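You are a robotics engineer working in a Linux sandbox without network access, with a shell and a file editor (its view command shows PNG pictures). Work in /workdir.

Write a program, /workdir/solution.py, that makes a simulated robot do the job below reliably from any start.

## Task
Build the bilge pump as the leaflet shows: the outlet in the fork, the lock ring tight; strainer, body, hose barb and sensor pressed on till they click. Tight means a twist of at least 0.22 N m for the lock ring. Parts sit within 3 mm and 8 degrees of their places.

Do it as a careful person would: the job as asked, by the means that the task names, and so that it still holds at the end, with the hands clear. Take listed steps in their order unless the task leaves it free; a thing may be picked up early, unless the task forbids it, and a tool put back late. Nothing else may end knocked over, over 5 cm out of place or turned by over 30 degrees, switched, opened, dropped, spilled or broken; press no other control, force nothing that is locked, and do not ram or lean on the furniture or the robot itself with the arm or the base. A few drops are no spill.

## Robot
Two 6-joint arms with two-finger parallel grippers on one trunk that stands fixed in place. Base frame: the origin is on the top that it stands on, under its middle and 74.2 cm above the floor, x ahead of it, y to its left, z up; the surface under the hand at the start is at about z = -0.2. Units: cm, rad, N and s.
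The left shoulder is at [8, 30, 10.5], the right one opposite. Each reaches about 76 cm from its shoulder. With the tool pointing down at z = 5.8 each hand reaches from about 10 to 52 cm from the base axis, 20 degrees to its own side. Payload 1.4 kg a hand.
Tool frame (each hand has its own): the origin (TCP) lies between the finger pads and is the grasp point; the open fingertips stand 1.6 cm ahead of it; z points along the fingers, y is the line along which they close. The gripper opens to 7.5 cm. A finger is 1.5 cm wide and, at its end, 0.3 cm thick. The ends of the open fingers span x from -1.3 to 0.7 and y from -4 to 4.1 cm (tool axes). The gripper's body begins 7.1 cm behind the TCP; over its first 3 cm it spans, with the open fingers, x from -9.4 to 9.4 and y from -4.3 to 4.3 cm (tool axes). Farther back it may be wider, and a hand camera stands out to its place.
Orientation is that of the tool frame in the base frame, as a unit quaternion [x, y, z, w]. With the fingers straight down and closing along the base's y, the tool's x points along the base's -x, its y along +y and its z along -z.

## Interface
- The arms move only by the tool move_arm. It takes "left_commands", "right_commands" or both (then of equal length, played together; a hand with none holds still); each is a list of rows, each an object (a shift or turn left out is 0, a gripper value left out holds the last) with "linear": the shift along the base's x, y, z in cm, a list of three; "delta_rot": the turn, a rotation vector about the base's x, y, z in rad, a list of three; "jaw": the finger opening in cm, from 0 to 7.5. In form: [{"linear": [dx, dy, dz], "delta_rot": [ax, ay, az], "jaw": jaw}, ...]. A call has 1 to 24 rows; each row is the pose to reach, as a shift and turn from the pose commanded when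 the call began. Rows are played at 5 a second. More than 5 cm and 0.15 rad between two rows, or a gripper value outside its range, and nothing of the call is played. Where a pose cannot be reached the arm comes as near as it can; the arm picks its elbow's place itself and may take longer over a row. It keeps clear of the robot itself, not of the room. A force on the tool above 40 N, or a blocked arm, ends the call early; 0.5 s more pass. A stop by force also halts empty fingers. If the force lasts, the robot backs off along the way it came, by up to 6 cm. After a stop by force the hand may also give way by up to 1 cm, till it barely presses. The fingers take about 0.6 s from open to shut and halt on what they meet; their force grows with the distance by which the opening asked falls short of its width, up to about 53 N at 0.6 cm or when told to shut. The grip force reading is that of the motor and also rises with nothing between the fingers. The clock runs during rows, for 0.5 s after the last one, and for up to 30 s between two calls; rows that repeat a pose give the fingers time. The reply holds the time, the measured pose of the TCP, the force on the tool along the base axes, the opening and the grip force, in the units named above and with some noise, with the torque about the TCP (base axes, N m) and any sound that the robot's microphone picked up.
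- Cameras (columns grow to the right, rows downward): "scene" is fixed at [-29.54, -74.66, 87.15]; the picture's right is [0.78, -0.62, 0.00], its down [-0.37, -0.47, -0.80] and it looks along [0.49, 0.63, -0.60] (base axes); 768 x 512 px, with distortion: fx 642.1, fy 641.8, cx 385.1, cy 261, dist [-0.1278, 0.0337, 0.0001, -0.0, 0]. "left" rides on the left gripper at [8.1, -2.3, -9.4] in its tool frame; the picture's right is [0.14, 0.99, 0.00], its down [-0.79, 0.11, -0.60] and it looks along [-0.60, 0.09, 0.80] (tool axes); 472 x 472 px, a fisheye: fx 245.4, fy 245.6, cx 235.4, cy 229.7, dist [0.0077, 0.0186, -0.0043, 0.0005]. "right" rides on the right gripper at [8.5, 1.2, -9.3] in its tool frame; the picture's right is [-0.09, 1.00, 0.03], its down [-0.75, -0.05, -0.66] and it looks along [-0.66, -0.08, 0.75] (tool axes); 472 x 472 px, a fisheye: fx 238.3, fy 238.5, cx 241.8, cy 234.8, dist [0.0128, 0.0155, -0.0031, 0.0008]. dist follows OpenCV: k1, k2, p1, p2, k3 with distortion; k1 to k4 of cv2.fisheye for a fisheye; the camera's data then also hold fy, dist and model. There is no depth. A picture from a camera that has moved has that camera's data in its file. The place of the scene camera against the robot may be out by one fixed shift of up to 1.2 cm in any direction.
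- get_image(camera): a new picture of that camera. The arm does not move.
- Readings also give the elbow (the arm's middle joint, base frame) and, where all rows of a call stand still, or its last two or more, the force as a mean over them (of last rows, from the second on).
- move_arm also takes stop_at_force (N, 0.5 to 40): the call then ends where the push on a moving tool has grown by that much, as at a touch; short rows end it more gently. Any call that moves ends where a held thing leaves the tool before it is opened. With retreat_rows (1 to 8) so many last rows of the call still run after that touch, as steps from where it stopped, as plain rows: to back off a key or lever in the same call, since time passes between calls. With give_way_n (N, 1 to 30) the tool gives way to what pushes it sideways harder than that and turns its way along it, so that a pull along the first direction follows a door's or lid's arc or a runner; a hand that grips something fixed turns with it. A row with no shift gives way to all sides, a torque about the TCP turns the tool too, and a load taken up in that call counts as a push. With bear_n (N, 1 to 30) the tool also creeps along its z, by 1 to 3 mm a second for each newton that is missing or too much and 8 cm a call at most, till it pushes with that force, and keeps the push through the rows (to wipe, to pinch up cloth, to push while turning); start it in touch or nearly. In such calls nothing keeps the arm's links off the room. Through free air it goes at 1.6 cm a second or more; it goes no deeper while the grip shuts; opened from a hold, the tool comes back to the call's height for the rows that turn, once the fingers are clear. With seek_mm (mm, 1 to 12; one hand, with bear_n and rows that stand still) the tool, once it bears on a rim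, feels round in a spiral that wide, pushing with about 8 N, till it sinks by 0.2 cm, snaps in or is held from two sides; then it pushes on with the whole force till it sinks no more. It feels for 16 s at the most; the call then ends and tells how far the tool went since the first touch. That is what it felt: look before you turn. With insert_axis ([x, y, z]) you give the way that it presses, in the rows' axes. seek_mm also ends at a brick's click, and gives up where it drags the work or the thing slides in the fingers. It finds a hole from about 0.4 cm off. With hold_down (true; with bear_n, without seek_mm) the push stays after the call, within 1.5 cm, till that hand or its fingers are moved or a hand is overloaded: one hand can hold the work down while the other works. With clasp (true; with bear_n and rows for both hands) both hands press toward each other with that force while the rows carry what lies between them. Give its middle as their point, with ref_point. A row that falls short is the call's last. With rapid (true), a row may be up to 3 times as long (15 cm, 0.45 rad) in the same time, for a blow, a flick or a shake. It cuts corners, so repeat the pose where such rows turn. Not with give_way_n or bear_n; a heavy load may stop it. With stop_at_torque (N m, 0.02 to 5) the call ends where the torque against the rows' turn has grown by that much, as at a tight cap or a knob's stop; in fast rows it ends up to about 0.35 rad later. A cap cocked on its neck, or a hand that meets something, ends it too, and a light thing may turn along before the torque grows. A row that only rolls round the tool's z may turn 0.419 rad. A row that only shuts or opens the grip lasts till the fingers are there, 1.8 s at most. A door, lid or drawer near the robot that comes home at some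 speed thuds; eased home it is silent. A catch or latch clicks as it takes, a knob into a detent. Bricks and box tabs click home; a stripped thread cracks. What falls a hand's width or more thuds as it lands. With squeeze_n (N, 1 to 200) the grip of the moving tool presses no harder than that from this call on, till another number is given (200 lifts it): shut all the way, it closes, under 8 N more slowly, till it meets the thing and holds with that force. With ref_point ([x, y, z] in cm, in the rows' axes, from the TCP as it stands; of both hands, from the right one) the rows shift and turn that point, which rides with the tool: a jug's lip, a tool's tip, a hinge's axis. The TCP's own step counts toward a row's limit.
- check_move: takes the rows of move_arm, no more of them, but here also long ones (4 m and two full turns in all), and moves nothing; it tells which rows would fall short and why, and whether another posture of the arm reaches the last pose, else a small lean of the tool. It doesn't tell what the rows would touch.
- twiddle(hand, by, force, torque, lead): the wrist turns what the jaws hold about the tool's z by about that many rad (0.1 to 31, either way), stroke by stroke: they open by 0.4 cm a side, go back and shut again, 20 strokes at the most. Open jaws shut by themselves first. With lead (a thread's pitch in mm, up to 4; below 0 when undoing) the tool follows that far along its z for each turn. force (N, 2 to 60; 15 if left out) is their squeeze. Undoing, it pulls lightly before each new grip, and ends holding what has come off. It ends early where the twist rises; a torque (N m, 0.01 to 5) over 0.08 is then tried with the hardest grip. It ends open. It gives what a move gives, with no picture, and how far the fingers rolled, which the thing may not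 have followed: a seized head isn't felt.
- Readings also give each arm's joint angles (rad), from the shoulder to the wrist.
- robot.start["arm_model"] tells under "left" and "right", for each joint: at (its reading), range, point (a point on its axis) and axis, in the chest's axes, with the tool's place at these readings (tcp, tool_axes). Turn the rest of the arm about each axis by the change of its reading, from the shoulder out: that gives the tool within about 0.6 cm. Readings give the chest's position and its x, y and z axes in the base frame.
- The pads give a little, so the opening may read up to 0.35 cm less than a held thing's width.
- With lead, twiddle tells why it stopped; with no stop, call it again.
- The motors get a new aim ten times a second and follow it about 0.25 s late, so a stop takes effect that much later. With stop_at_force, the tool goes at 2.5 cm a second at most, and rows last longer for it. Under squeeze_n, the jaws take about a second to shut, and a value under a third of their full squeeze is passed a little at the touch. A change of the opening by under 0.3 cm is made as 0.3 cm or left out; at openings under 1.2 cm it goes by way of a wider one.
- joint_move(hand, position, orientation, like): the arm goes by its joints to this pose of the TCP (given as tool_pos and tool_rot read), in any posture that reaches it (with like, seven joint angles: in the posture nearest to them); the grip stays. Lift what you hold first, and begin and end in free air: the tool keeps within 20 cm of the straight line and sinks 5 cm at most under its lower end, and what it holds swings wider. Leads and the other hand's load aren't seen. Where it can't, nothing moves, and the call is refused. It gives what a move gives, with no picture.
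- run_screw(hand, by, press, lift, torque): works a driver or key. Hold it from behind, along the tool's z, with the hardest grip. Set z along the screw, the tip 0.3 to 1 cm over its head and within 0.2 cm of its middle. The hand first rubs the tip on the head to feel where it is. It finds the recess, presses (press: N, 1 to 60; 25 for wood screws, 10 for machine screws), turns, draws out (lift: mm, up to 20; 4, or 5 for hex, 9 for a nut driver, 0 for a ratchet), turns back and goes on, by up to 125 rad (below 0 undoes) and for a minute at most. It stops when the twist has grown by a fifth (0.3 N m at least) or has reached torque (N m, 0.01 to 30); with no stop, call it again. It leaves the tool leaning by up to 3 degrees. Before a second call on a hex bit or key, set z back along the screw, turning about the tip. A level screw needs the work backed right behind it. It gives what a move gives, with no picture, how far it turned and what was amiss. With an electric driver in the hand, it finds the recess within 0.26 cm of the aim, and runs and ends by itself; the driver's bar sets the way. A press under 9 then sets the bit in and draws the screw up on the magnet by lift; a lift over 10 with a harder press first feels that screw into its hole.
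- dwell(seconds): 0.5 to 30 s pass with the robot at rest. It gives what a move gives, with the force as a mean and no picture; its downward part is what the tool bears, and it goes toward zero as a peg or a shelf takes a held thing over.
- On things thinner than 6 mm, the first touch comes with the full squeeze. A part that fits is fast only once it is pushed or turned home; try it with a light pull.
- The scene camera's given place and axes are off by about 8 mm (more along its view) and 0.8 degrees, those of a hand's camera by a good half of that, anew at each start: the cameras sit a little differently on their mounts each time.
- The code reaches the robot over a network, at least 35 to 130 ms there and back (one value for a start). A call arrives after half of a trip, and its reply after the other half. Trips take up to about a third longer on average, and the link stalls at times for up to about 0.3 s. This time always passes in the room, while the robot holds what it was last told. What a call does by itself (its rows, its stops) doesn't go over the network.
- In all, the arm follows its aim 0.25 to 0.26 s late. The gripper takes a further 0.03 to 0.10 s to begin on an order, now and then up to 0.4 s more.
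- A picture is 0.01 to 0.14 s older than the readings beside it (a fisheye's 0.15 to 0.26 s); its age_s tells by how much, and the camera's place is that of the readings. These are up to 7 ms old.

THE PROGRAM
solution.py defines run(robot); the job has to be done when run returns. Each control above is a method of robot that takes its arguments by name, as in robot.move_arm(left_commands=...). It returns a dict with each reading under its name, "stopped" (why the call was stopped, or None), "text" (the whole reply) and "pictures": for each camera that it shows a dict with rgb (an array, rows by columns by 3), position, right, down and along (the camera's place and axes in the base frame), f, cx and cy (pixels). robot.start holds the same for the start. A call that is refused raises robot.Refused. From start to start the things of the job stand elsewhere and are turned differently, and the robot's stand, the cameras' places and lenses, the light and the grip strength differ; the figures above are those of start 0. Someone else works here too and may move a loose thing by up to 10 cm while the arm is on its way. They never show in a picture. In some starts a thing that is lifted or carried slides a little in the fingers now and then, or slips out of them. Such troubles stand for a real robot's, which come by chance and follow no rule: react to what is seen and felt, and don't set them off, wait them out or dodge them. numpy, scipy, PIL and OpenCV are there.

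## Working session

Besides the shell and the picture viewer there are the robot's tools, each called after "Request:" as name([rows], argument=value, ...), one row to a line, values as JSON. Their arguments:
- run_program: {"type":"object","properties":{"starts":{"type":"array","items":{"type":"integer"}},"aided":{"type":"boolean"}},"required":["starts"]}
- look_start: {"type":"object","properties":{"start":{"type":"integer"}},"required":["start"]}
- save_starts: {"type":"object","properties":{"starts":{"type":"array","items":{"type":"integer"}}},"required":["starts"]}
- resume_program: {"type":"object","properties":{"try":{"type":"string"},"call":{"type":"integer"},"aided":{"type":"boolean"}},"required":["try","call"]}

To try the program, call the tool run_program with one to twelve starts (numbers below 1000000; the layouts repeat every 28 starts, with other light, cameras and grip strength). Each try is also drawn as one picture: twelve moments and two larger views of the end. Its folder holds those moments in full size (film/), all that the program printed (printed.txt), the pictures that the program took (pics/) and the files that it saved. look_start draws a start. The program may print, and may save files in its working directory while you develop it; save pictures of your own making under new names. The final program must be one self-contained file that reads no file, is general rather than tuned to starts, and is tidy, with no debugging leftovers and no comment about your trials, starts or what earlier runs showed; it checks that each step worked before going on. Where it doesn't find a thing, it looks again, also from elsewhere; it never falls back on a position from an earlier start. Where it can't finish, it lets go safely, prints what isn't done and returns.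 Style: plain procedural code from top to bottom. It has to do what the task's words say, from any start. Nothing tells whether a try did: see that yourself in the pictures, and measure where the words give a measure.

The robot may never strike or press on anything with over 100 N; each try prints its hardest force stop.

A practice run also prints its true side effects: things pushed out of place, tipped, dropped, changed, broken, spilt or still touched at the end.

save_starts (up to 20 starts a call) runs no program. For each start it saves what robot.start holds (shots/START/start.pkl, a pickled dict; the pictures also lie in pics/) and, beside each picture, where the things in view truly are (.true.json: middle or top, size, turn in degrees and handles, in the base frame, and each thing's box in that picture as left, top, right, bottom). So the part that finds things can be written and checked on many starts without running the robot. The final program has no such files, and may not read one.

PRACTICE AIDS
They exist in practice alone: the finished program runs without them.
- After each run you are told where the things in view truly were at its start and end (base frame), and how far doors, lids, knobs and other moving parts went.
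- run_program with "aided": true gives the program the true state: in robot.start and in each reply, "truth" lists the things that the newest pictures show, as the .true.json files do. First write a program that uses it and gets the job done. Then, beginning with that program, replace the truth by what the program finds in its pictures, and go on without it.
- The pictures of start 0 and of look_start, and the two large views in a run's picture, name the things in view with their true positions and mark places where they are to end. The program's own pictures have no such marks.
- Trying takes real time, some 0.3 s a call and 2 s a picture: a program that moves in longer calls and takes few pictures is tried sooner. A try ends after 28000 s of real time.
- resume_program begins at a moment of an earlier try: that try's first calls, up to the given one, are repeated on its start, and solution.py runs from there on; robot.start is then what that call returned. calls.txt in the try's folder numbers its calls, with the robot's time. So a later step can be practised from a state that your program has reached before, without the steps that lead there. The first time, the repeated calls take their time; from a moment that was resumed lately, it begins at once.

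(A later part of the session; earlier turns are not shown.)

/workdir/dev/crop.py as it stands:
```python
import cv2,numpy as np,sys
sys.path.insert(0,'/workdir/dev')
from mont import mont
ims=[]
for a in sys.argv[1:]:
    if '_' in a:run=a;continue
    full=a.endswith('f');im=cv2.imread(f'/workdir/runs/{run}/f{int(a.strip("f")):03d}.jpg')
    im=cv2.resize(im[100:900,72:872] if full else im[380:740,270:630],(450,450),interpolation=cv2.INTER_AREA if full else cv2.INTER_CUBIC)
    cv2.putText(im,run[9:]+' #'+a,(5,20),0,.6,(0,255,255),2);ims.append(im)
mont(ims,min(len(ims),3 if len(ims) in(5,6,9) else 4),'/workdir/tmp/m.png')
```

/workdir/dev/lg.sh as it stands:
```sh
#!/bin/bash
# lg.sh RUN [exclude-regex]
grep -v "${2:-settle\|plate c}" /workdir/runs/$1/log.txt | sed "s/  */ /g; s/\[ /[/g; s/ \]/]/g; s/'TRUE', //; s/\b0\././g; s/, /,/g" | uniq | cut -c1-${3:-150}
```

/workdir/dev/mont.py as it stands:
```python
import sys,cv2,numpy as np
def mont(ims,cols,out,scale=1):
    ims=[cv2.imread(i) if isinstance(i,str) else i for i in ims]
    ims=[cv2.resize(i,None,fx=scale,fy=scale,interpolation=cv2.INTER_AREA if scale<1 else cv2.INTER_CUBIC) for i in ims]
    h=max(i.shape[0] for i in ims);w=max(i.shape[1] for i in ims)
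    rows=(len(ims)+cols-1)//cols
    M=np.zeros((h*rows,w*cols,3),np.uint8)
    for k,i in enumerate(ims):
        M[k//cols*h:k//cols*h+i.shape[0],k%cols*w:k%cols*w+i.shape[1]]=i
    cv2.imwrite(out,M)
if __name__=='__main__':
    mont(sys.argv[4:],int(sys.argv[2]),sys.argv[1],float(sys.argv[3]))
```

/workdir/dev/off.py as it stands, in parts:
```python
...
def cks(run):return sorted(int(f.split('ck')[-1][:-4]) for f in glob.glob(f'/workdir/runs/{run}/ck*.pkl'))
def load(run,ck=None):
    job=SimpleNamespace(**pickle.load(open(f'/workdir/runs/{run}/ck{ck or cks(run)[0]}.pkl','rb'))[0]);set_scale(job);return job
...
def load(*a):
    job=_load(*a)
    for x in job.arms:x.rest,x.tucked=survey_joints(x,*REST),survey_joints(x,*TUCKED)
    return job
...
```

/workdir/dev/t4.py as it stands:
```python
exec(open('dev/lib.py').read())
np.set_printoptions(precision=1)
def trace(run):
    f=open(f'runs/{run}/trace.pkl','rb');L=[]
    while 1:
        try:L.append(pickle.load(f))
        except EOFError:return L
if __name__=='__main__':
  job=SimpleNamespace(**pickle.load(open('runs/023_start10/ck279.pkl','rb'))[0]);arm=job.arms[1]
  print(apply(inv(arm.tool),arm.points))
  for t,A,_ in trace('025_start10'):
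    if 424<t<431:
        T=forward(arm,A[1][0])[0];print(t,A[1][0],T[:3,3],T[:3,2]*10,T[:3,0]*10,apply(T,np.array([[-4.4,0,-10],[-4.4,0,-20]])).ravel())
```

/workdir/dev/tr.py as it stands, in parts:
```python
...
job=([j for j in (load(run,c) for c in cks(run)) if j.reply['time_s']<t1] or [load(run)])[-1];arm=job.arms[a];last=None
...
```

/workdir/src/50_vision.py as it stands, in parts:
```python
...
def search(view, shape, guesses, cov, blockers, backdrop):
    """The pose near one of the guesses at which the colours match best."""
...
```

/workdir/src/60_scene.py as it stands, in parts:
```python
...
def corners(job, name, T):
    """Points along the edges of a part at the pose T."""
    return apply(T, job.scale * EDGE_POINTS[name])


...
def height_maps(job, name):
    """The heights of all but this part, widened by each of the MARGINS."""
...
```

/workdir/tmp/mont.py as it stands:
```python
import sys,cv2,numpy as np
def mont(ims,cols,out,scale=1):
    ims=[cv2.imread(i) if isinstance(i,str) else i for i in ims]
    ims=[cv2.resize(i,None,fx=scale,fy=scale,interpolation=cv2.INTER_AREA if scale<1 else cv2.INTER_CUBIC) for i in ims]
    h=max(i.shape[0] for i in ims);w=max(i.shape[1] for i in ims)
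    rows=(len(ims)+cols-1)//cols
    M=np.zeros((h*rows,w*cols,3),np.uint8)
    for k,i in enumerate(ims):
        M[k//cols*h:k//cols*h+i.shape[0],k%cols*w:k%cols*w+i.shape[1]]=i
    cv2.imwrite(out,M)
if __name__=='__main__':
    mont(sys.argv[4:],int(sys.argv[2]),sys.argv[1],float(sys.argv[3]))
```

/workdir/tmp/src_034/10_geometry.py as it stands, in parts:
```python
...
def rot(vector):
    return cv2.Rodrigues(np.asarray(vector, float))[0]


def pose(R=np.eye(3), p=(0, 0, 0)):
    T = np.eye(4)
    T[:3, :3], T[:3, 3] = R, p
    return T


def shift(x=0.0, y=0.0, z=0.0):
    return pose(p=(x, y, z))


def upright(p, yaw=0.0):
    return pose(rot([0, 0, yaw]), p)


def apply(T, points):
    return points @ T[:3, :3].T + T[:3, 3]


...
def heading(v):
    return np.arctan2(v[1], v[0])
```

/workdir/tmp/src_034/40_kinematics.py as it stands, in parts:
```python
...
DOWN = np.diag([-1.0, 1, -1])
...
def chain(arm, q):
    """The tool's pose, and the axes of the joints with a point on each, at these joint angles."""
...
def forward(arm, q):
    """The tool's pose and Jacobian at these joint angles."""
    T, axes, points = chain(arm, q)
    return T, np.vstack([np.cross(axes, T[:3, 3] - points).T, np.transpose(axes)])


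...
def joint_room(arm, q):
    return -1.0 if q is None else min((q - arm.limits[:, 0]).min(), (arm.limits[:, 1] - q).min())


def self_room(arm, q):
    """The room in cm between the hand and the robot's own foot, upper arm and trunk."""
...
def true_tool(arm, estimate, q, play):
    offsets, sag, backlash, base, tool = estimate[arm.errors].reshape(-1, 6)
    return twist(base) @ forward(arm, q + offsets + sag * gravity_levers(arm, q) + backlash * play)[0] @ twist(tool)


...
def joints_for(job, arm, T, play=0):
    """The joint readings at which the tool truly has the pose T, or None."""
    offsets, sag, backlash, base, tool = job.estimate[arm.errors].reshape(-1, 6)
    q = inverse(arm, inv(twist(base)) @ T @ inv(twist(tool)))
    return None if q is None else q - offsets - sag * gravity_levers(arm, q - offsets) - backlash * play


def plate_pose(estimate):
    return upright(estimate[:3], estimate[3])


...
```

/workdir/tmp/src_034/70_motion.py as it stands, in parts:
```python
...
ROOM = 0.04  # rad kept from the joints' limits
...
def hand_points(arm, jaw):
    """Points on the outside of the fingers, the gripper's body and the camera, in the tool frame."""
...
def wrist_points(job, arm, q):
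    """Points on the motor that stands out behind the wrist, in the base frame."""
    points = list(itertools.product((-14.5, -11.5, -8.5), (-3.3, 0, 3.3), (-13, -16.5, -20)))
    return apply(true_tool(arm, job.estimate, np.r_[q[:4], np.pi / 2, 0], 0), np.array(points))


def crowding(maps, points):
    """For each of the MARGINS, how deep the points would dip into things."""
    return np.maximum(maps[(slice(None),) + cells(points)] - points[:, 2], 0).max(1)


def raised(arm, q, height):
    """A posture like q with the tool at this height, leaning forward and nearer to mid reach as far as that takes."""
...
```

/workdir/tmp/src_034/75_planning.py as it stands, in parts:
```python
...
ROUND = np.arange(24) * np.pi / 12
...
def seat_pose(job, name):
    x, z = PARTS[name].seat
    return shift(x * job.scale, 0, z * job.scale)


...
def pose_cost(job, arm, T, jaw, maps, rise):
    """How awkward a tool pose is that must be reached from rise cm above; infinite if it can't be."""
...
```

```bash
cd /workdir && dev/lg.sh 037_start152 "settle\|plate c\|find \|turn " 260 | awk '/CHECKPOINT.*seal ring/{f=1} f' | grep -v " gap \|stir" | head -40
```

```text
188 CHECKPOINT 133 seal ring cpu 23
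188 unreachable [14.7 27.374 .969] [.124 -.478 2.664 .943 1.543 .433] left hand would fall short: row 15,16,17 (row 15: the arm would meet the robot's body; short by .4 cm and .0 rad; no clear posture reaches the last pose from here; it does with the tool turn
188 ===== seal ring left 7.529 [14.065 29.548 -.684] None
195 >> [('left hand out of reach,approached as far as the arm can',"row 1 (row 1: the arm would meet the robot's body; short by .6 cm and .017 rad)")]
195 SETBACK seal ring the arm fell short
201 CHECKPOINT 143 seal ring cpu 24
202 unreachable [14.7 27.374 .969] [.123 -.477 2.664 .941 1.544 .433] left hand would fall short: row 15,16,17 (row 15: the arm would meet the robot's body; short by .7 cm and .0 rad; no clear posture reaches the last pose from here; it does with the tool turn
202 unreachable [16.174 30.414 1.016] [.412 -.3 2.613 .956 1.652 -.58] left hand would fall short: row 7,8,9,10,11,12,13,14,15,16,17 (row 7: the arm would meet the robot's body; short by .8 cm and .14 rad; no clear posture reaches the last pose from here; it d
202 unreachable [15.881 28.161 1.01] [-.209 -.276 2.599 .957 1.449 .617] left hand would fall short: row 13,14,15,16,17 (row 13: the arm would meet the robot's body; short by 1.5 cm and .017 rad; another posture of the arm reaches the last pose)
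202 unreachable [15.24 27.612 .969] [.023 -.476 2.664 .941 1.544 .595] left hand would fall short: row 13,14,15,16,17 (row 13: the arm would meet the robot's body; short by 3.0 cm and .017 rad; another posture of the arm reaches the last pose)
202 unreachable [16.174 30.414 1.016] [.412 -.3 2.613 .956 1.652 -.58] left hand would fall short: row 7,8,9,10,11,12,13,14,15,16,17 (row 7: the arm would meet the robot's body; short by .8 cm and .14 rad; no clear posture reaches the last pose from here; it d
202 unreachable [16.177 28.679 1.011] [-.339 -.315 2.623 .957 1.43 .748] left hand would fall short: row 13,14,15,16,17 (row 13: the arm would meet the robot's body; short by 3.1 cm and .035 rad; another posture of the arm reaches the last pose)
202 unreachable [14.7 27.374 .969] [.123 -.477 2.664 .941 1.544 .433] left hand would fall short: row 15,16,17 (row 15: the arm would meet the robot's body; short by .7 cm and .0 rad; no clear posture reaches the last pose from here; it does with the tool turn
202 unreachable [16.236 30.18 .974] [-.448 -.648 2.733 1.039 1.543 1.432] left hand would fall short: row 1,2,3,4,5,6,7,8,9,10,11,12,13,14,15,16,17 (row 1: the arm would meet the robot's body; short by .7 cm and .087 rad; no clear posture reaches the last pose
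202 unreachable [15.881 28.161 1.01] [-.209 -.276 2.599 .957 1.449 .617] left hand would fall short: row 13,14,15,16,17 (row 13: the arm would meet the robot's body; short by 1.5 cm and .017 rad; another posture of the arm reaches the last pose)
202 unreachable [16.174 30.414 1.016] [.412 -.3 2.613 .956 1.652 -.58] left hand would fall short: row 7,8,9,10,11,12,13,14,15,16,17 (row 7: the arm would meet the robot's body; short by .8 cm and .14 rad; no clear posture reaches the last pose from here; it d
202 ===== seal ring left 18.343 [14.065 29.548 -.684] None
213 find_aim [. .002 -.01 .007 -.008 .003]
217 >> [('left hand out of reach,approached as far as the arm can',"row 18 (row 18: the arm would meet the robot's body; short by .9 cm and .017 rad)")]
217 SETBACK seal ring the arm fell short
218 CHECKPOINT 159 seal ring cpu 30
218 unreachable [16.327 29.342 1.031] [-.061 -.648 2.709 1.05 1.719 1.551] left hand would fall short: row 1,2,3,4,5,6,7,8,9,10,11,12,13,14,15,16,17 (row 1: the arm would meet the robot's body; short by .6 cm and .157 rad; no clear posture reaches the last pos
218 unreachable [15.24 27.612 .969] [.027 -.477 2.664 .94 1.544 .593] left hand would fall short: row 1,2,3,4,5,6,7,8,9,10,11,12,13,14,15,16,17 (row 1: the arm would meet the robot's body; short by .3 cm and .052 rad; another posture of the arm reaches the las
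218 unreachable [16.177 28.679 1.011] [-.335 -.316 2.623 .957 1.43 .747] left hand would fall short: row 1,2,3,4,5,6,7,8,9,10,11,12,13,14,15,16,17 (row 1: the arm would meet the robot's body; short by .3 cm and .087 rad; no clear posture reaches the last pose 
218 unreachable [16.236 30.18 .974] [-.444 -.649 2.733 1.039 1.543 1.431] left hand would fall short: row 1,2,3,4,5,6,7,8,9,10,11,12,13,14,15,16,17 (row 1: the arm would meet the robot's body; short by .6 cm and .175 rad; no clear posture reaches the last pose
218 unreachable [16.328 29.839 1.014] [.545 -.349 2.642 .959 1.669 -.714] left hand would fall short: row 13,14,15,16,17 (row 13: the arm would meet the robot's body; short by 4.4 cm and .035 rad; another posture of the arm reaches the last pose)
218 unreachable [16.327 29.342 1.031] [-.061 -.648 2.709 1.05 1.719 1.551] left hand would fall short: row 1,2,3,4,5,6,7,8,9,10,11,12,13,14,15,16,17 (row 1: the arm would meet the robot's body; short by .6 cm and .157 rad; no clear posture reaches the last pos
218 unreachable [16.375 29.425 1.038] [-.086 -.562 2.68 1.132 1.214 -1.897] left hand would fall short: row 1,2,3,4,5,6,7,8,9,10,11,12,13,14,15,16,17 (row 1: the arm would meet the robot's body; short by .5 cm and .07 rad; no clear posture reaches the last pos
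218 unreachable [16.328 29.839 1.014] [.545 -.349 2.642 .959 1.669 -.714] left hand would fall short: row 13,14,15,16,17 (row 13: the arm would meet the robot's body; short by 4.4 cm and .035 rad; another posture of the arm reaches the last pose)
218 unreachable [16.236 30.18 .974] [-.444 -.649 2.733 1.039 1.543 1.431] left hand would fall short: row 1,2,3,4,5,6,7,8,9,10,11,12,13,14,15,16,17 (row 1: the arm would meet the robot's body; short by .6 cm and .175 rad; no clear posture reaches the last pose
229 find_aim [.003 .007 -.017 .009 .012 .001]
233 unreachable [16.511 29.155 .903] [1.314 .968 .939 .599 1.257 -.386] right hand would fall short: row 13,14,15,16,17 (row 13: the arm would meet the other arm; short by 1.2 cm and .017 rad; no clear posture reaches the last pose from here; it does with the 
233 ===== seal ring right 27.699 [14.065 29.548 -.684] None
242 >> [('the left upper arm leant on something,up to 5 N','')]
243 SETBACK seal ring the arm is blocked
244 CHECKPOINT 177 seal ring cpu 37
244 ===== seal ring None inf [14.065 29.548 -.684] None
244 SETBACK seal ring there is no way to take it
245 CHECKPOINT 178 seal ring cpu 38
256 unreachable [16.37 29.007 1.191] [-.447 -.373 2.649 .974 1.413 .904] left hand would fall short: row 13,14,15,16,17 (row 13: the arm would meet the robot's body; short by 2.9 cm and .035 rad; no clear posture reaches the last pose from here; it does with t
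```

```bash
cd /workdir && dev/lg.sh 037_start151 "settle\|plate c\|find \|turn " 200 | awk '$1>=728 && $1<=800' | grep -v " gap \|stir" | head -20; cat dev/tr.py; python3 dev/tr.py 037_start151 0 704 745; dev/lg.sh 037_start151 "xxxx" 140 | awk '$1>=324 && $1<=349' | head -44
```

```text
728 find_aim [-.001 -.006 .026 -.004 -. -.005]
730 #89 part hose barb c0.72 e0.67 n145 [-.014 -.06 .079] .137 1.774
733 #90 part hose barb c0.65 e0.73 n149 [-.057 -.007 -.033] .084 1.772
744 >> [('stopped','stopped in row 2 (left hand): the force on the tool passed its limit at 44 N (the readings are from after the stop); the commanded pose is now the measured one'),('stopped in row 2
744 SETBACK hose barb stopped in row 2 (left hand): the force on the tool passed its limit at 44 N (the readings are from after the stop); the commanded pose is now the measured one
749 CHECKPOINT 604 hose barb cpu 68
749 unreachable [20.494 26.534 2.325] [-.234 -.557 2.668 .967 .903 -1.433] left hand would fall short: row 7,8,9,10,11,12,13,14,15,16,17 (row 7: the arm would meet the robot's body; short by .2 cm and
749 unreachable [14.969 3.327 1.714] [1.406 .256 2.004 .877 1.808 -.22] left hand would fall short: row 11,12,13,14,15,16,17 (row 11: joint 6 at its end (1 is at the shoulder); short by 2.1 cm and 3.1
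749 unreachable [20.732 25.85 2.274] [.459 -.262 2.472 .96 1.557 -.773] left hand would fall short: row 12,13,14,15,16,17 (row 12: joint 4 at its end (1 is at the shoulder); short by 1.4 cm and 5.428 
749 unreachable [16.169 -3.873 1.714] [1.403 .509 1.64 .984 1.808 -.223] left hand would fall short: row 11,12,13 (row 11: joint 4 at its end (1 is at the shoulder); short by 4.8 cm and 5.585 rad; ano
749 unreachable [30.169 -.673 1.714] [1.041 .544 1.59 .909 1.781 -.595] left hand would fall short: row 11,12,13,14,15,16,17 (row 11: joint 4 at its end (1 is at the shoulder); short by 4.7 cm and 5.6
749 ===== hose barb left 1.468 [20.985 25.123 1.542] (array([14.203,5.927]),1.795)
exec(open('dev/off.py').read())
run,a,t0,t1=sys.argv[1],int(sys.argv[2]),float(sys.argv[3]),float(sys.argv[4])
job=([j for j in (load(run,c) for c in cks(run)) if j.reply['time_s']<t1] or [load(run)])[-1];arm=job.arms[a];last=None
for t,A,_ in trace(run):
    q,aim,f,tq=A[a]
    if t0<t<t1:print('%.1f'%t,'dq',np.clip((q-last)*1000,-99,99).astype(int),'lag',((aim-q)*1000).astype(int),true_tool(arm,job.estimate,q,0)[:3,3].round(2),np.round(f).astype(int))
    last=q
704.1 dq [ -1 -16 -99  99   1   0] lag [  1 -12 -11   9  -1   0] [33.38 27.62 10.81] [-2 -1 -3]
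705.9 dq [1 0 0 0 0 0] lag [  0 -12 -11   9  -1   0] [33.38 27.57 10.8 ] [ 0  0 -2]
716.1 dq [-99 -99  99  99 -99  99] lag [-45  34  89 -78  57 -37] [21.31 28.69  8.68] [-1  1 -2]
717.2 dq [0 0 0 0 0 0] lag [0 0 0 0 0 0] [21.31 28.69  8.67] [0 0 0]
726.0 dq [ 95 -43 -99  99 -99  79] lag [ -4 -22  15  15  -8  -5] [24.73 28.7  15.55] [-1  1 -3]
727.0 dq [  7 -28   2  -1   8  15] lag [  1 -14  35  -7   7  -1] [24.57 28.52 15.71] [0 2 1]
728.0 dq [-21  29 -24  41 -33 -33] lag [-3 -2 14  0 -7 -8] [24.73 28.66 16.51] [ 0 -4 -4]
729.9 dq [ 72  99  99 -99  99  99] lag [-11  13  -5  -5  18 -11] [20.06 28.17  6.2 ] [ 1 -1  3]
732.0 dq [ 12 -16  17 -24  19  41] lag [-1 -2 -6 -7 12  0] [19.94 28.16  5.64] [1 3 0]
733.0 dq [ -5  38  41 -79   0  -6] lag [-4 15 -8 -8  9 -9] [19.88 28.18  4.08] [ 0 -1  2]
734.6 dq [  3  20  -8   2   7 -12] lag [  3   3 -23   9  10  -6] [19.8  28.23  3.97] [-2 -1  0]
735.6 dq [ -3  51  32 -85   0  -1] lag [ 6  0 -3 -5  2  2] [19.88 28.35  2.34] [ 0 -1  3]
736.6 dq [  2   9   3 -12  -1   0] lag [  4   8  -1 -23   2   7] [19.91 28.31  2.11] [-1  3  5]
737.6 dq [  0  50 -27  21   0  -4] lag [  0   7  -5 -21   0   4] [20.02 28.41  2.15] [-3  0  5]
738.6 dq [ -2  34 -16  14  -2  -2] lag [  2  22  -7 -35   3   6] [20.09 28.44  2.18] [-2  3  8]
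739.6 dq [ -8  49 -22  21  -5  -5] lag [  8  23  -2 -57   8  11] [20.15 28.52  2.22] [-3  4 11]
740.6 dq [ -6  38 -21  21  -5  -4] lag [  6  39   0 -79  14  16] [20.28 28.62  2.34] [-1  0 18]
741.6 dq [ -2  45 -36  39   0  -1] lag [   2   49   18 -118   13   18] [20.46 28.82  2.62] [ 0  1 23]
742.6 dq [ -1  64 -36  51  -1   1] lag [   1   69   33 -170   14   16] [20.44 28.8   2.92] [ 2  2 30]
743.6 dq [  0  41 -45  90  -5  -1] lag [   0  136   31 -261   20   18] [20.47 28.72  4.1 ] [1 2 0]
744.4 dq [  0   0   3 -16   0   0] lag [ 0 -3 -4 16  0  0] [20.57 28.77  3.83] [1 1 2]
324 #42 held lock ring c0.47 e0.72 n257 [.056 -.038 -.045 -.005 -.002 -.] 5.45 
324 #43 plate c0.77 e0.74 n401 [.003 .047 -.023 .002 -.003 .001] .93
324 offset [.188 -.283 5.604] ([32.7,32.7,12.4],[11.4,13.3],-143.0,1)
324 settle [-.202 .436 -.413]
326 settle [-.066 .289 -.145]
327 settle [-.051 -.034 -.021]
328 settle [.085 -.013 -.051]
329 settle [.023 .016 -.021]
330 gap [-.028 .017 5.316] .8 ([33.0,32.9,12.1],[11.1,13.1],-143.0,1)
331 gap [-.207 .025 5.003] 2.1 ([32.8,32.9,11.7],[10.8,12.7],-144.0,1)
332 gap [-.215 .037 4.433] .6 ([32.8,32.9,11.2],[10.2,12.2],-144.0,1)
334 gap [-.239 .012 3.983] 1.2 ([32.7,32.9,10.7],[9.7,11.7],-143.0,1)
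334 stir 1.3
337 gap [-.14 -.014 .729] -3.9 ([32.3,32.8,11.2],[10.2,12.1],-143.0,0)
337 #44 held lock ring c0.46 e0.72 n259 [.032 -.01 -.009 -.003 .001 -.] 5.45 
337 #45 plate c0.76 e0.73 n384 [.008 .023 -.02 -. -.003 .001] .93
337 offset [-.02 -.14 5.64] ([32.8,32.9,12.3],[11.4,13.3],-143.0,1)
337 settle [.027 .308 -.177]
339 settle [-.053 .081 -.14]
340 settle [-.029 .084 -.072]
341 settle [-.03 .109 .253]
342 settle [-.09 .127 .003]
343 settle [-.048 .084 .024]
344 gap [-.008 -.069 5.336] -.4 ([33.0,32.8,12.1],[11.1,13.0],-144.0,1)
345 gap [-.219 -.093 5.056] 2.3 ([32.7,32.7,11.8],[10.8,12.7],-144.0,1)
345 stir 1.3
348 gap [-.231 .074 .637] -2.4 ([32.2,32.7,12.2],[11.2,13.2],-144.0,1)
349 #46 held lock ring c0.44 e0.73 n257 [.059 -.039 -.05 -.003 -.002 -.] 5.45 
349 #47 plate c0.76 e0.75 n397 [-.021 .067 -.031 .002 -.002 .002] .93
349 offset [.041 -.278 5.825] ([32.7,32.8,12.5],[11.5,13.5],-144.0,1)
349 settle [.065 .616 -.354]
```

View /workdir/runs/037_start151/film.png

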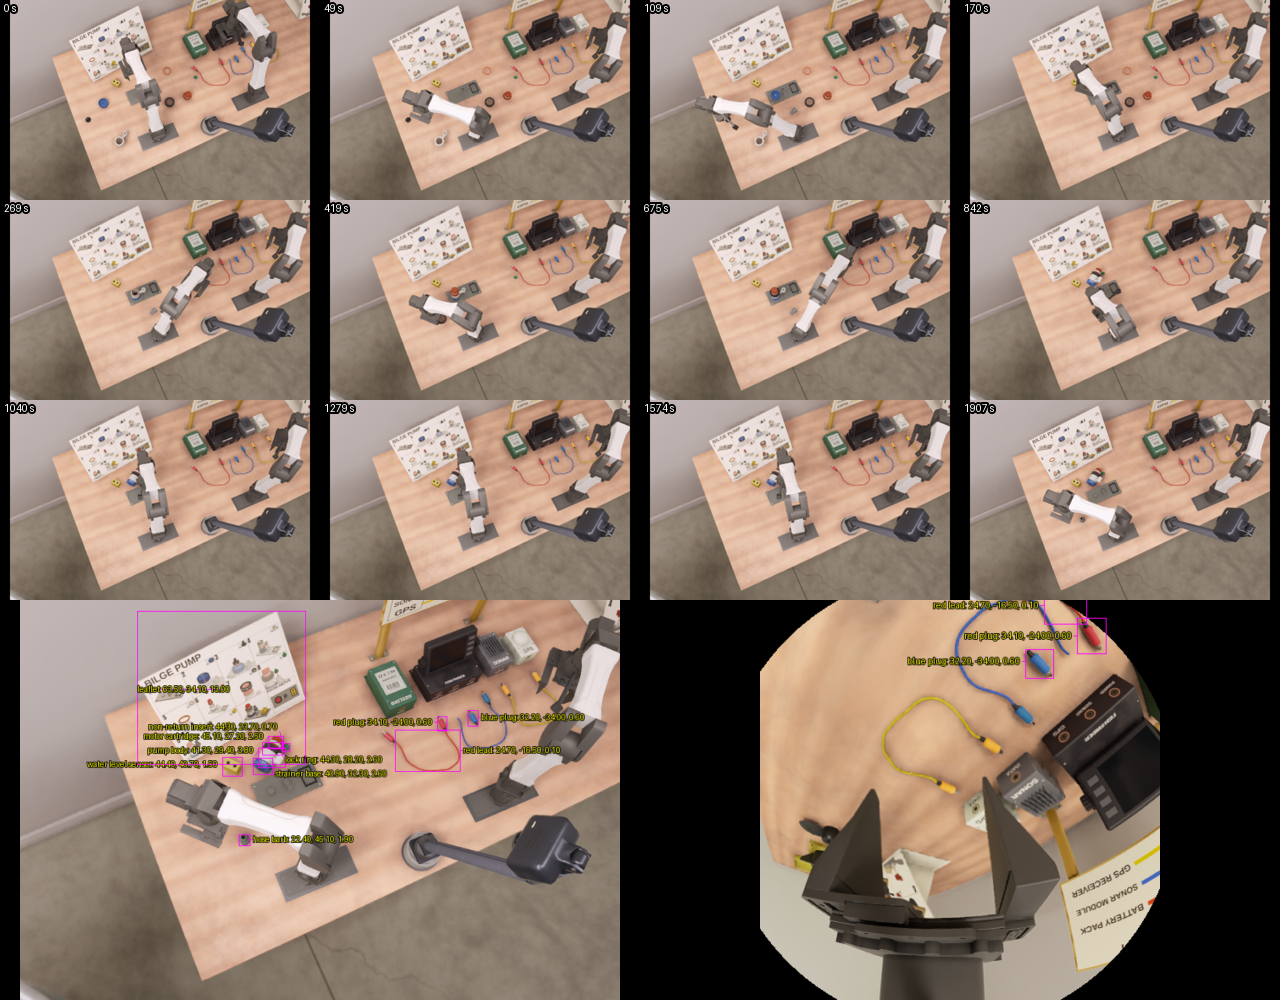

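```bash
cd /workdir && python3 dev/tr.py 037_start151 0 322 349; cat > tmp/a.py <<'EOF'
exec(open('dev/off.py').read())
run='037_start151';job=load(run,578);arm=job.arms[0]
for t,A,_ in trace(run):
    if 735<t<738:
        q=A[0][0];T=true_tool(arm,job.estimate,q,0);print(t,q,'z axis',T[:3,2],'x axis',T[:3,0],'self',self_room(arm,q))
        P=corners(job,'cartridge',plate_pose(job.estimate)@seat_pose(job,'cartridge'));P=P[P[:,2]>P[:,2].max()-.1]
        print(' top in tool',apply(inv(T),P).min(0),apply(inv(T),P).max(0),'mount',arm.mount[:3,3])
        maps=height_maps(job,'hose barb');print(crowding(maps,apply(T,hand_points(arm,3.4))),crowding(maps,wrist_points(job,arm,q)))
        U=true_tool(arm,job.estimate,np.r_[q[:4],np.pi/2,0],0);print(' top in wrist',apply(inv(U),P).min(0),apply(inv(U),P).max(0))
        U=true_tool(arm,job.estimate,np.r_[q[:5],0],0);print(' top in unrolled',apply(inv(U),P).min(0),apply(inv(U),P).max(0))
print(apply(inv(arm.tool),arm.points))
EOF
OMP_NUM_THREADS=1 python3 tmp/a.py
```

```text
322.6 dq [-99 -29 -99  99  32 -99] lag [-14  19   8 -19 -10 -11] [33.16 32.44 14.25] [ 2 -1  2]
324.3 dq [ -9   1  43 -43  -5 -15] lag [-13  13   1 -15 -12 -11] [33.23 32.59 13.11] [ 2 -1  2]
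326.1 dq [-4  8 -9  3  1 -1] lag [ -7  17 -12  -3  -1   1] [33.4  32.72 13.15] [-3  0 -2]
327.1 dq [ 0 12 -3  0  0  1] lag [ -9  16 -12  -3  -1   0] [33.51 32.73 12.92] [-2 -1 -2]
328.1 dq [-5  0  0  0  0 -1] lag [-6 -1 -1 -4 -1  1] [33.47 32.87 12.92] [ 2 -1  0]
329.1 dq [ 5 -2  0 -1  0  1] lag [ 1  0 -1 -2 -1  0] [33.51 32.72 12.97] [1 0 0]
330.1 dq [1 5 0 0 1 0] lag [-1 20 -1  0 -1  0] [33.51 32.71 12.82] [-1  0  1]
331.1 dq [ -3 -34  46 -39  -3 -16] lag [  0   0   3 -13  -7   1] [33.3  32.76 12.51] [ 4 -1  2]
332.4 dq [  0   1  21 -22   0   5] lag [  2  21   3 -14   0  10] [33.29 32.78 11.94] [-1  1  1]
333.6 dq [  2   0  17 -17   0   1] lag [  0  22   7 -19   0  10] [33.26 32.72 11.49] [0 0 1]
335.8 dq [-1  7  0 15 -8  3] lag [  1  15  -1 -10  -9   0] [32.88 32.64 11.25] [0 0 3]
336.6 dq [  3 -13 -15  22   2   2] lag [ -3   1 -21  15  -2  -2] [32.73 32.6  11.98] [-1  1 -4]
337.4 dq [  0   4 -46  25   9  -7] lag [ -4  21 -24  16   6  -3] [33.3  32.72 13.11] [-4  0 -2]
339.2 dq [ 2  7  0 -2 -2  4] lag [ -2  12 -15   2   2  -4] [33.36 32.62 12.91] [0 0 0]
340.2 dq [-2  0 -1  0  0 -2] lag [ -4  -2 -17   1   2  -1] [33.4  32.67 12.96] [ 0  0 -2]
341.2 dq [ 0  0 -8  0  0  0] lag [  0  -1 -10   1   2  -1] [33.61 32.66 13.22] [ 0  0 -2]
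342.2 dq [ 3 -1  6  0  0 -1] lag [-3 -1  7  1  1  0] [33.46 32.58 13.06] [1 0 1]
343.3 dq [-3  1  0  0  0  0] lag [-3 11 -1  2  1  0] [33.47 32.67 13.03] [0 0 1]
344.3 dq [ 0  9  0  2 -1  0] lag [ 0 17  0 -2  1  0] [33.45 32.64 12.8 ] [-2 -1  0]
345.3 dq [ -2 -14  24 -16  -4  -9] lag [ -6  -1   7 -17  -8   0] [33.26 32.65 12.53] [4 0 2]
347.5 dq [ 0  5 -1 15 -5  4] lag [ -3  14   1 -13 -11   1] [32.9  32.58 12.38] [1 0 1]
348.3 dq [ -2  -4 -21  30   0   0] lag [  1   0 -16   6   0   0] [32.67 32.66 13.01] [-1  1 -2]
735.6 [-0.68 -0.01  2.53  1.11  1.17  1.16] z axis [-0.08 -0.54 -0.84] x axis [ 0.37 -0.79  0.48] self 2.6234556769406128
 top in tool [  4.19 -13.08 -11.42] [  6.97 -10.01  -9.67] mount [ 8.45 -1.88 -9.26]
[0. 0. 0. 0.] [0. 0. 0. 0.]
 top in wrist [-12.38 -16.62 -17.04] [ -9.51 -13.44 -15.68]
 top in unrolled [-12.38 -15.27 -11.39] [ -9.52 -12.28  -9.63]
736.6 [-0.67 -0.01  2.53  1.1   1.16  1.16] z axis [-0.08 -0.55 -0.83] x axis [ 0.37 -0.79  0.48] self 2.7078985875317523
 top in tool [  4.25 -13.   -11.65] [ 7.03 -9.93 -9.9 ] mount [ 8.45 -1.88 -9.26]
[0. 0. 0. 0.] [0. 0. 0. 0.]
 top in wrist [-12.29 -16.55 -17.28] [ -9.42 -13.37 -15.91]
 top in unrolled [-12.29 -15.29 -11.62] [ -9.43 -12.31  -9.86]
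737.6 [-0.67  0.05  2.51  1.12  1.16  1.16] z axis [-0.11 -0.57 -0.82] x axis [ 0.38 -0.78  0.49] self 2.9142368648488253
 top in tool [  4.58 -12.39 -11.91] [  7.34  -9.36 -10.08] mount [ 8.45 -1.88 -9.26]
[0. 0. 0. 0.] [0. 0. 0. 0.]
 top in wrist [-11.53 -16.54 -17.58] [ -8.73 -13.36 -16.09]
 top in unrolled [-11.53 -15.38 -11.88] [ -8.73 -12.38 -10.04]
[[ 33.6    0.58   5.61]
 [ 31.66   0.52   1.49]
 [ 20.78   0.18 -22.57]
 [ -4.4   -0.07 -24.03]
 [ -8.35  -0.04 -16.63]
 [ -4.4   -0.   -13.1 ]]
```

```bash
cd /workdir && cat > tmp/a.py <<'EOF'
exec(open('dev/off.py').read())
run='037_start151';job=load(run,578);arm=job.arms[0]
for t,A,tr in trace(run):
    if 733<t<785:
        q=A[0][0];T=true_tool(arm,job.estimate,q,0);print(t,q,T[:3,3].round(1),*[tr.get(n,[0])[0] for n in ('motor cartridge','hose barb')])
EOF
OMP_NUM_THREADS=1 python3 tmp/a.py; grep -n "pop\|thud" runs/037_start151/log.txt | cut -c1-200 | head -5;  dev/lg.sh 037_start151 "xxxx" 140 | awk '$1>=733 && $1<=744' | head; sed -n 596,612p runs/037_start151/calls.txt | cut -c1-150; python3 dev/crop.py 037_start151 90f 89f
```

```text
734.6 [-0.67 -0.07  2.5   1.19  1.17  1.16] [19.8 28.2  4. ] [33.0, 32.9, 8.0] [20.1, 27.0, 1.2]
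735.6 [-0.68 -0.01  2.53  1.11  1.17  1.16] [19.9 28.4  2.3] [33.0, 32.9, 8.0] [20.1, 27.0, 1.2]
736.6 [-0.67 -0.01  2.53  1.1   1.16  1.16] [19.9 28.3  2.1] [33.0, 32.9, 8.0] [20.1, 27.0, 1.2]
737.6 [-0.67  0.05  2.51  1.12  1.16  1.16] [20.  28.4  2.1] [33.0, 32.9, 8.0] [20.1, 27.0, 1.2]
738.6 [-0.68  0.08  2.49  1.13  1.16  1.16] [20.1 28.4  2.2] [33.0, 32.9, 8.0] [20.1, 27.0, 1.2]
739.6 [-0.69  0.13  2.47  1.15  1.16  1.15] [20.2 28.5  2.2] [33.0, 32.9, 8.0] [20.1, 27.0, 1.2]
740.6 [-0.69  0.17  2.45  1.18  1.15  1.15] [20.3 28.6  2.3] [33.0, 32.9, 8.0] [20.1, 27.0, 1.2]
741.6 [-0.7   0.21  2.41  1.22  1.15  1.14] [20.5 28.8  2.6] [33.0, 32.9, 8.0] [20.1, 27.0, 1.2]
742.6 [-0.7   0.28  2.37  1.27  1.15  1.14] [20.4 28.8  2.9] [33.0, 32.9, 8.0] [20.1, 27.0, 1.2]
743.6 [-0.7   0.32  2.33  1.36  1.14  1.14] [20.5 28.7  4.1] [33.0, 32.9, 8.0] [20.1, 27.0, 1.2]
744.4 [-0.69  0.32  2.33  1.34  1.14  1.14] [20.6 28.8  3.8] [33.0, 32.9, 8.0] [20.1, 27.0, 1.2]
745.6 [-0.7   0.31  2.33  1.37  1.16  1.15] [20.2 28.7  4.2] [33.0, 32.9, 8.0] [20.1, 27.0, 1.2]
746.8 [-0.69  0.22  2.3   1.44  1.15  1.16] [20.5 28.9  6.2] [33.0, 32.9, 8.0] [20.1, 27.0, 1.2]
748.0 [-0.7   0.22  2.3   1.44  1.16  1.15] [20.5 29.   6.3] [33.0, 32.9, 8.0] [20.1, 27.0, 1.2]
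749.1 [-0.7   0.22  2.3   1.44  1.16  1.15] [20.5 29.   6.3] [33.0, 32.9, 8.0] [20.1, 27.0, 1.2]
547:828    >> [('heard', 'pop, pop')]
733 #90 part hose barb c0.65 e0.73 n149 [-.057 -.007 -.033] .084 1.772
737 settle [.011 .597 -.825]
738 settle [.013 .565 -.657]
739 settle [-.021 .597 -.63]
740 settle [.001 .664 -.636]
741 settle [-.019 .844 -.62]
742 settle [.035 1.259 -.726]
743 settle [.029 1.701 -1.117]
744 >> [('stopped','stopped in row 2 (left hand): the force on the tool passed its limit at 44 N (the readings are from after the stop); the
744 SETBACK hose barb stopped in row 2 (left hand): the force on the tool passed its limit at 44 N (the readings are from after the stop); t
596 740.6 s move_arm
597 741.6 s move_arm
598 742.6 s move_arm
599 743.6 s move_arm
600 744.4 s move_arm
601 745.6 s move_arm
602 746.8 s move_arm
603 748.0 s move_arm
604 749.1 s dwell
605 760.9 s check_move
606 773.9 s check_move
607 774.0 s check_move
608 787.0 s check_move
609 799.8 s check_move
610 799.9 s check_move
611 813.0 s check_move
612 813.1 s check_move
```

View /workdir/tmp/m.png

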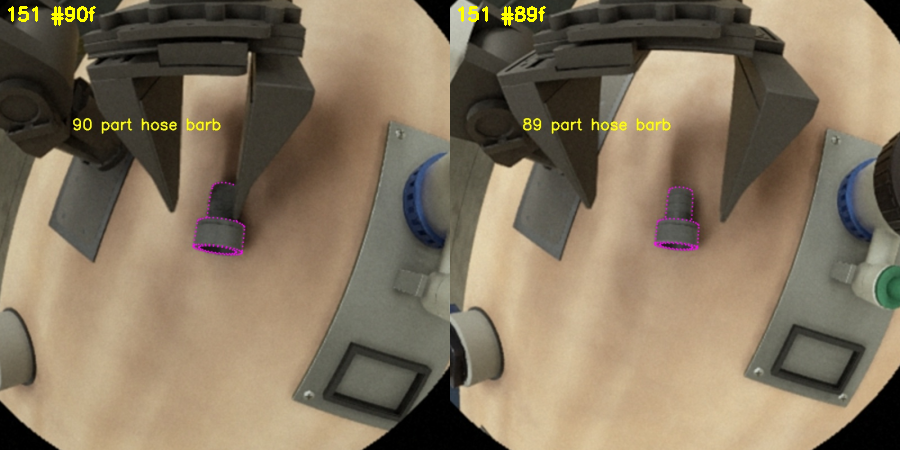

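```bash
cd /workdir && cat > tmp/a.py <<'EOF'
exec(open('dev/off.py').read())
run='037_start151';job=load(run,604);arm=job.arms[0]
for t,A,tr in trace(run):
    if 785<t<836:
        q=A[0][0];T=true_tool(arm,job.estimate,q,0);print(t,q,T[:3,3].round(1),*[tr.get(n,[0])[0] for n in ('motor cartridge','hose barb')])
q=raised(arm,arm.q,16);print(arm.q,q,forward(arm,q)[0][:3,3])
maps=height_maps(job,None)
for x in np.linspace(arm.q,q,8):
    T=true_tool(arm,job.estimate,x,0);print(T[:3,3],crowding(maps,apply(T,hand_points(arm,7.5))),self_room(arm,x).round(1))
q=np.array([-0.67,-0.01,2.53,1.1,1.16,1.16]);T=true_tool(arm,job.estimate,q,0);H=hand_points(arm,3.4);X=apply(T,H);print([(H[i],X[i]) for i in np.argsort(X[:,2])[:5]],job.estimate[2])
EOF
OMP_NUM_THREADS=1 python3 tmp/a.py
```

```text
827.5 [-0.51  0.19  1.99  1.44  0.85  1.15] [31.2 27.9 12.5] [39.8, 30.5, 6.2] [20.1, 27.0, 1.2]
828.5 [-0.49  0.17  2.    1.42  0.84  1.16] [31.3 27.7 12.5] [45.1, 27.2, 2.5] [20.1, 27.0, 1.2]
829.5 [-0.51  0.21  1.97  1.44  0.81  1.13] [31.9 28.  13. ] [45.1, 27.2, 2.5] [20.1, 27.0, 1.2]
832.8 [-0.21 -0.25  2.33  1.35  1.53  1.64] [20.2 28.   6.2] [45.1, 27.2, 2.5] [20.1, 27.0, 1.2]
834.9 [-0.22 -0.26  2.37  1.31  1.52  1.64] [20.2 28.   5.4] [45.1, 27.2, 2.5] [20.1, 27.0, 1.2]
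835.8 [-0.22 -0.22  2.42  1.24  1.52  1.65] [20.2 28.   3.7] [45.1, 27.2, 2.5] [20.1, 27.0, 1.2]
[-0.7   0.22  2.3   1.44  1.16  1.15] [-0.5   0.2   1.96  1.48  0.82  1.13] [31.53 27.59 14.  ]
[20.51 28.88  6.26] [0. 0. 0. 0.] 2.6
[22.22 29.    6.95] [0. 0. 0. 0.] 3.9
[23.91 29.02  7.76] [0.   0.   0.   2.32] 5.2
[25.56 28.93  8.69] [1.   1.   1.   1.89] 6.6
[27.16 28.75  9.74] [0.5  1.55 1.55 2.59] 8.0
[28.68 28.46 10.91] [1.25 1.92 2.3  2.36] 9.3
[30.13 28.08 12.2 ] [0.98 0.98 0.98 0.98] 10.7
[31.48 27.6  13.59] [0. 0. 0. 0.] 12.1
[(array([-0.55, -1.79,  1.5 ]), array([21.38, 28.32,  0.25])), (array([-0.15, -1.86,  1.5 ]), array([21.58, 28.02,  0.42])), (array([-9.6, -5. , -5.1]), array([21.61, 39.97,  0.53])), (array([ 0.25, -1.93,  1.5 ]), array([21.79, 27.72,  0.6 ])), (array([-1.7 , -1.85,  0.3 ]), array([21.11, 29.91,  0.67]))] -0.30704385811016505
```

```bash
cd /workdir && cat > tmp/a.py <<'EOF'
exec(open('dev/off.py').read())
for run,t0 in (('037_start151',716.1),('033_start123',519),('037_start152',195),('037_start152',217),('033_start124',203)):
    job=load(run,cks(run)[-1]);arm=job.arms[0]
    t,A,_=min(trace(run),key=lambda x:abs(x[0]-t0));q,aim=A[0][:2];off=job.estimate[arm.errors][:6]
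    print(run,t,q,round(self_room(arm,q),1),'aim',round(self_room(arm,aim),1),'true',round(self_room(arm,q+off),1),off)
job=load('037_start152',133);arm=job.arms[0];print(arm.limits.T,arm.points[:3]);name='seal ring';place=job.places[name];maps=height_maps(job,name)
for lean in (0,-.18,-.36,-.5,-.6,.36,.54,.7):
    R=[]
    for yaw,side in itertools.product(ROUND,(-2.35,2.35)):
        across=np.array([np.cos(yaw),np.sin(yaw),0]);pinch=side*across+[0,0,.33];across=place[:3,:3]@across
        T=pose(rot([0,0,heading(across)-np.pi/2])@rot([0,-lean,0])@DOWN,apply(place,pinch))@shift(-.05,0,.15-1.5-.4*abs(lean))
        Q=[joints_for(job,arm,shift(z=h)@T) for h in (0,2.2,4.5)]
        if min(joint_room(arm,q) for q in Q)>ROOM:R.append((min(self_room(arm,q) for q in Q),Q[0],pose_cost(job,arm,T,2,maps,4.5),np.array([self_room(arm,q) for q in Q])))
    R.sort(key=lambda r:-r[0]);print(lean,*[(r[1],round(r[2],1),r[3]) for r in R[:2]])
EOF
OMP_NUM_THREADS=1 python3 tmp/a.py
```

```text
037_start151 716.1 [-0.84 -0.26  2.49  1.28  0.95  0.95] 1.7 aim 1.1 true 2.1 [ 0.01 -0.    0.   -0.03  0.01  0.01]
033_start123 518.8 [-0.88 -0.21  2.57  1.2   0.99  0.93] 1.5 aim 1.2 true 1.5 [ 0.01 -0.01  0.   -0.02  0.01  0.01]
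037_start152 195.2 [-0.21 -0.37  2.44  1.2   1.44  0.61] 0.1 aim -0.1 true -0.2 [-0.01 -0.01  0.    0.03  0.03 -0.05]
037_start152 217.1 [ 0.41 -0.39  2.44  1.21  1.66 -0.57] 0.2 aim -0.2 true -0.5 [-0.01 -0.01  0.    0.03  0.03 -0.05]
033_start124 202.9 [-0.19 -0.35  2.46  1.18  1.45  0.64] 0.1 aim -0.0 true 0.0 [-0.01  0.01  0.    0.01  0.03 -0.05]
[[-2.58 -1.54  0.03 -1.54  0.03 -2.06]
 [ 3.02  2.06  3.05  1.54  3.11  2.06]] [[ 5.98 30.03  6.42]
 [ 7.98 30.01 10.51]
 [19.2  29.91 34.41]]
0 (array([ 0.23, -0.49,  2.67,  0.95,  1.54,  0.27]), inf, array([0.81, 0.26, 0.54])) (array([ 0.13, -0.48,  2.66,  0.94,  1.54,  0.44]), 4.7, array([1.78, 0.68, 0.21]))
-0.18 (array([ 0.06, -0.24,  2.57,  0.97,  1.49,  0.36]), 4.5, array([2.17, 1.76, 1.34])) (array([-0.07, -0.25,  2.58,  0.96,  1.47,  0.49]), 2.8, array([2.17, 1.11, 0.66]))
-0.36 (array([ 0.01, -0.02,  2.48,  1.01,  1.45,  0.3 ]), 2.1, array([2.37, 2.55, 2.47])) (array([-0.14, -0.03,  2.49,  1.  ,  1.41,  0.41]), 1.9, array([3.24, 2.25, 1.77]))
-0.5 (array([-0.02,  0.15,  2.4 ,  1.06,  1.43,  0.26]), 2.8, array([2.9 , 3.19, 3.06])) (array([-0.18,  0.13,  2.42,  1.05,  1.38,  0.35]), 2.8, array([4.13, 3.15, 2.63]))
-0.6 (array([-0.03,  0.26,  2.35,  1.11,  1.42,  0.24]), 3.5, array([3.46, 3.77, 3.34])) (array([-0.2 ,  0.25,  2.37,  1.09,  1.37,  0.32]), 3.5, array([4.61, 3.79, 3.06]))
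0.36 (array([ 0.25, -0.58,  2.69,  1.11,  1.88,  1.88]), 18.1, array([-0.28, -0.77, -0.66])) (array([ 0.45, -1.04,  2.81,  1.04,  1.69,  0.47]), inf, array([ 0.3 , -0.38, -1.06]))
0.54 (array([ 0.55, -1.44,  2.85,  1.2 ,  1.68,  0.3 ]), inf, array([-1.37, -0.49, -0.68])) (array([-0.15, -1.47,  2.84,  1.21,  1.6 ,  0.14]), inf, array([-1.41, -0.88, -0.84]))
0.7 (array([-1.21, -0.84,  2.83,  1.27,  0.87, -1.74]), inf, array([-2.06, -2.3 , -2.  ])) (array([-0.91, -0.51,  2.74,  1.2 ,  0.92, -2.01]), inf, array([-1.14, -1.39, -2.78]))
```

```bash
cd /workdir && cat > tmp/a.py <<'EOF'
exec(open('dev/off.py').read())
import re
R=[]
for f in glob.glob('runs/03[237]_*/log.txt'):
    cur=None
    for l in open(f):
        m=re.search(r'===== (.*) (left|right) ([\d.]+) \[.*?\] (.*)',l)
        if m:cur=[float(m[3]),m[1],m[4]=='None',f.split('/')[1],''];R.append(cur)
        if 'SETBACK' in l and cur and not re.search('no longer|has moved|left the tool',l):cur[4]=l.split('SETBACK')[1].strip()[len(cur[1]):][:60]
for lo,hi in ((0,1),(1,2),(2,3),(3,4),(4,6),(6,99)):
    v=[r for r in R if lo<=r[0]<hi];print(lo,hi,len(v),[(r[1],r[3],r[4]) for r in v if r[4]], [r[1] for r in v] if lo>=3 else '')
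job=load('037_start151',578);arm=job.arms[0]
for q in ([-0.84,-0.26,2.49,1.28,0.95,0.95],[-0.88,-0.21,2.57,1.2,0.99,0.93]):
    q=np.array(q);T=forward(arm,q)[0];B=inv(upright(arm.points[0]*[1,1,0],q[0]))
    print(apply(B,np.array(chain(arm,q)[2])[1:3]).ravel(),'cam',apply(B@T,arm.mount[:3,3]),apply(B@T,np.array([(0,5.1,-5.3),(0,-5.1,-5.3),(-6.9,4.1,-5.5),(-6.9,-4.1,-5.5)])).round(1).tolist())
EOF
OMP_NUM_THREADS=1 python3 tmp/a.py; dev/lg.sh 037_start154 "settle\|plate c\|find " 200 | grep -B6 -A2 SETBACK
```

```text
0 1 292 [('body', '032_start107', ' ring there is no way to take it'), ('cartridge', '032_start107', ' there is no way to take it'), ('hose barb', '037_start151', ' it does not go in'), ('hose barb', '037_start151', ' it does not go in'), ('hose barb', '037_start151', ' it does not go in'), ('hose barb', '037_start151', ' it does not go in'), ('impeller', '032_start105', ' it has slid in the fingers'), ('insert', '032_start105', ' the arm fell short'), ('insert', '032_start105', ' the arm is blocked'), ('impeller', '032_start98', ' the arm is blocked'), ('seal ring', '032_start106', ' it does not sit as it should')] 
1 2 48 [('sensor', '033_start127', ' it has slid in the fingers'), ('lock ring', '037_start151', ' it does not go in'), ('strainer', '037_start154', ' the arm is blocked')] 
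2 3 4 [] 
3 4 38 [('hose barb', '037_start151', ' stopped in row 21 (left hand): the arm was blocked (arm nea'), ('hose barb', '033_start123', ' stopped in row 1 (left hand): the arm was blocked (arm near')] ['hose barb', 'hose barb', 'hose barb', 'hose barb', 'hose barb', 'hose barb', 'hose barb', 'hose barb', 'hose barb', 'hose barb', 'hose barb', 'hose barb', 'hose barb', 'hose barb', 'seal ring', 'hose barb', 'hose barb', 'hose barb', 'hose barb', 'hose barb', 'hose barb', 'seal ring', 'hose barb', 'hose barb', 'hose barb', 'hose barb', 'hose barb', 'hose barb', 'hose barb', 'hose barb', 'hose barb', 'hose barb', 'hose barb', 'seal ring', 'hose barb', 'hose barb', 'hose barb', 'hose barb']
4 6 6 [('seal ring', '033_start124', ' the arm fell short'), ('hose barb', '033_start118', ' there is no room for the hand'), ('hose barb', '037_start151', ' stopped in row 2 (left hand): the force on the tool passed ')] ['seal ring', 'hose barb', 'hose barb', 'hose barb', 'seal ring', 'hose barb']
6 99 8 [('seal ring', '033_start124', ' a pose is out of reach'), ('seal ring', '037_start152', ' the arm fell short'), ('seal ring', '037_start152', ' the arm fell short'), ('seal ring', '037_start152', ' there is no way to take it')] ['seal ring', 'seal ring', 'seal ring', 'seal ring', 'seal ring', 'seal ring', 'seal ring', 'seal ring']
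[-0.22  1.99 10.5   0.53 -4.75 36.02] cam [12.47 11.73 21.67] [[6.4, 6.9, 13.0], [10.2, 16.3, 13.2], [1.8, 9.9, 8.7], [4.9, 17.5, 8.9]]
[-0.38  1.96 10.5   0.66 -3.44 36.32] cam [11.58 11.79 19.01] [[5.5, 6.3, 10.7], [8.9, 15.9, 10.4], [0.7, 8.9, 6.4], [3.4, 16.6, 6.2]]
78 CHECKPOINT 35 strainer cpu 29
78 ===== strainer right 1.331 [36.339 -11.652 -.106] None
82 #1 part strainer c0.73 e0.84 n270 [.039 .203 -.143] .117 .004
86 #2 part strainer c0.69 e0.79 n301 [-.07 .091 .058] .089 .003
94 gripped strainer 5.53 5.629 56.8 ([36.1,-12.0,.9],[-.4,2.1],-97.0,0)
99 SETBACK strainer the arm is blocked
103 #3 held strainer c0.69 e0.72 n290 [.002 -.001 .139 -.006 .002 .002] 5.53 
104 gap [.014 -.143 .321] 1.9 ([18.7,9.0,1.1],[-.2,2.3],-67.0,0)
```

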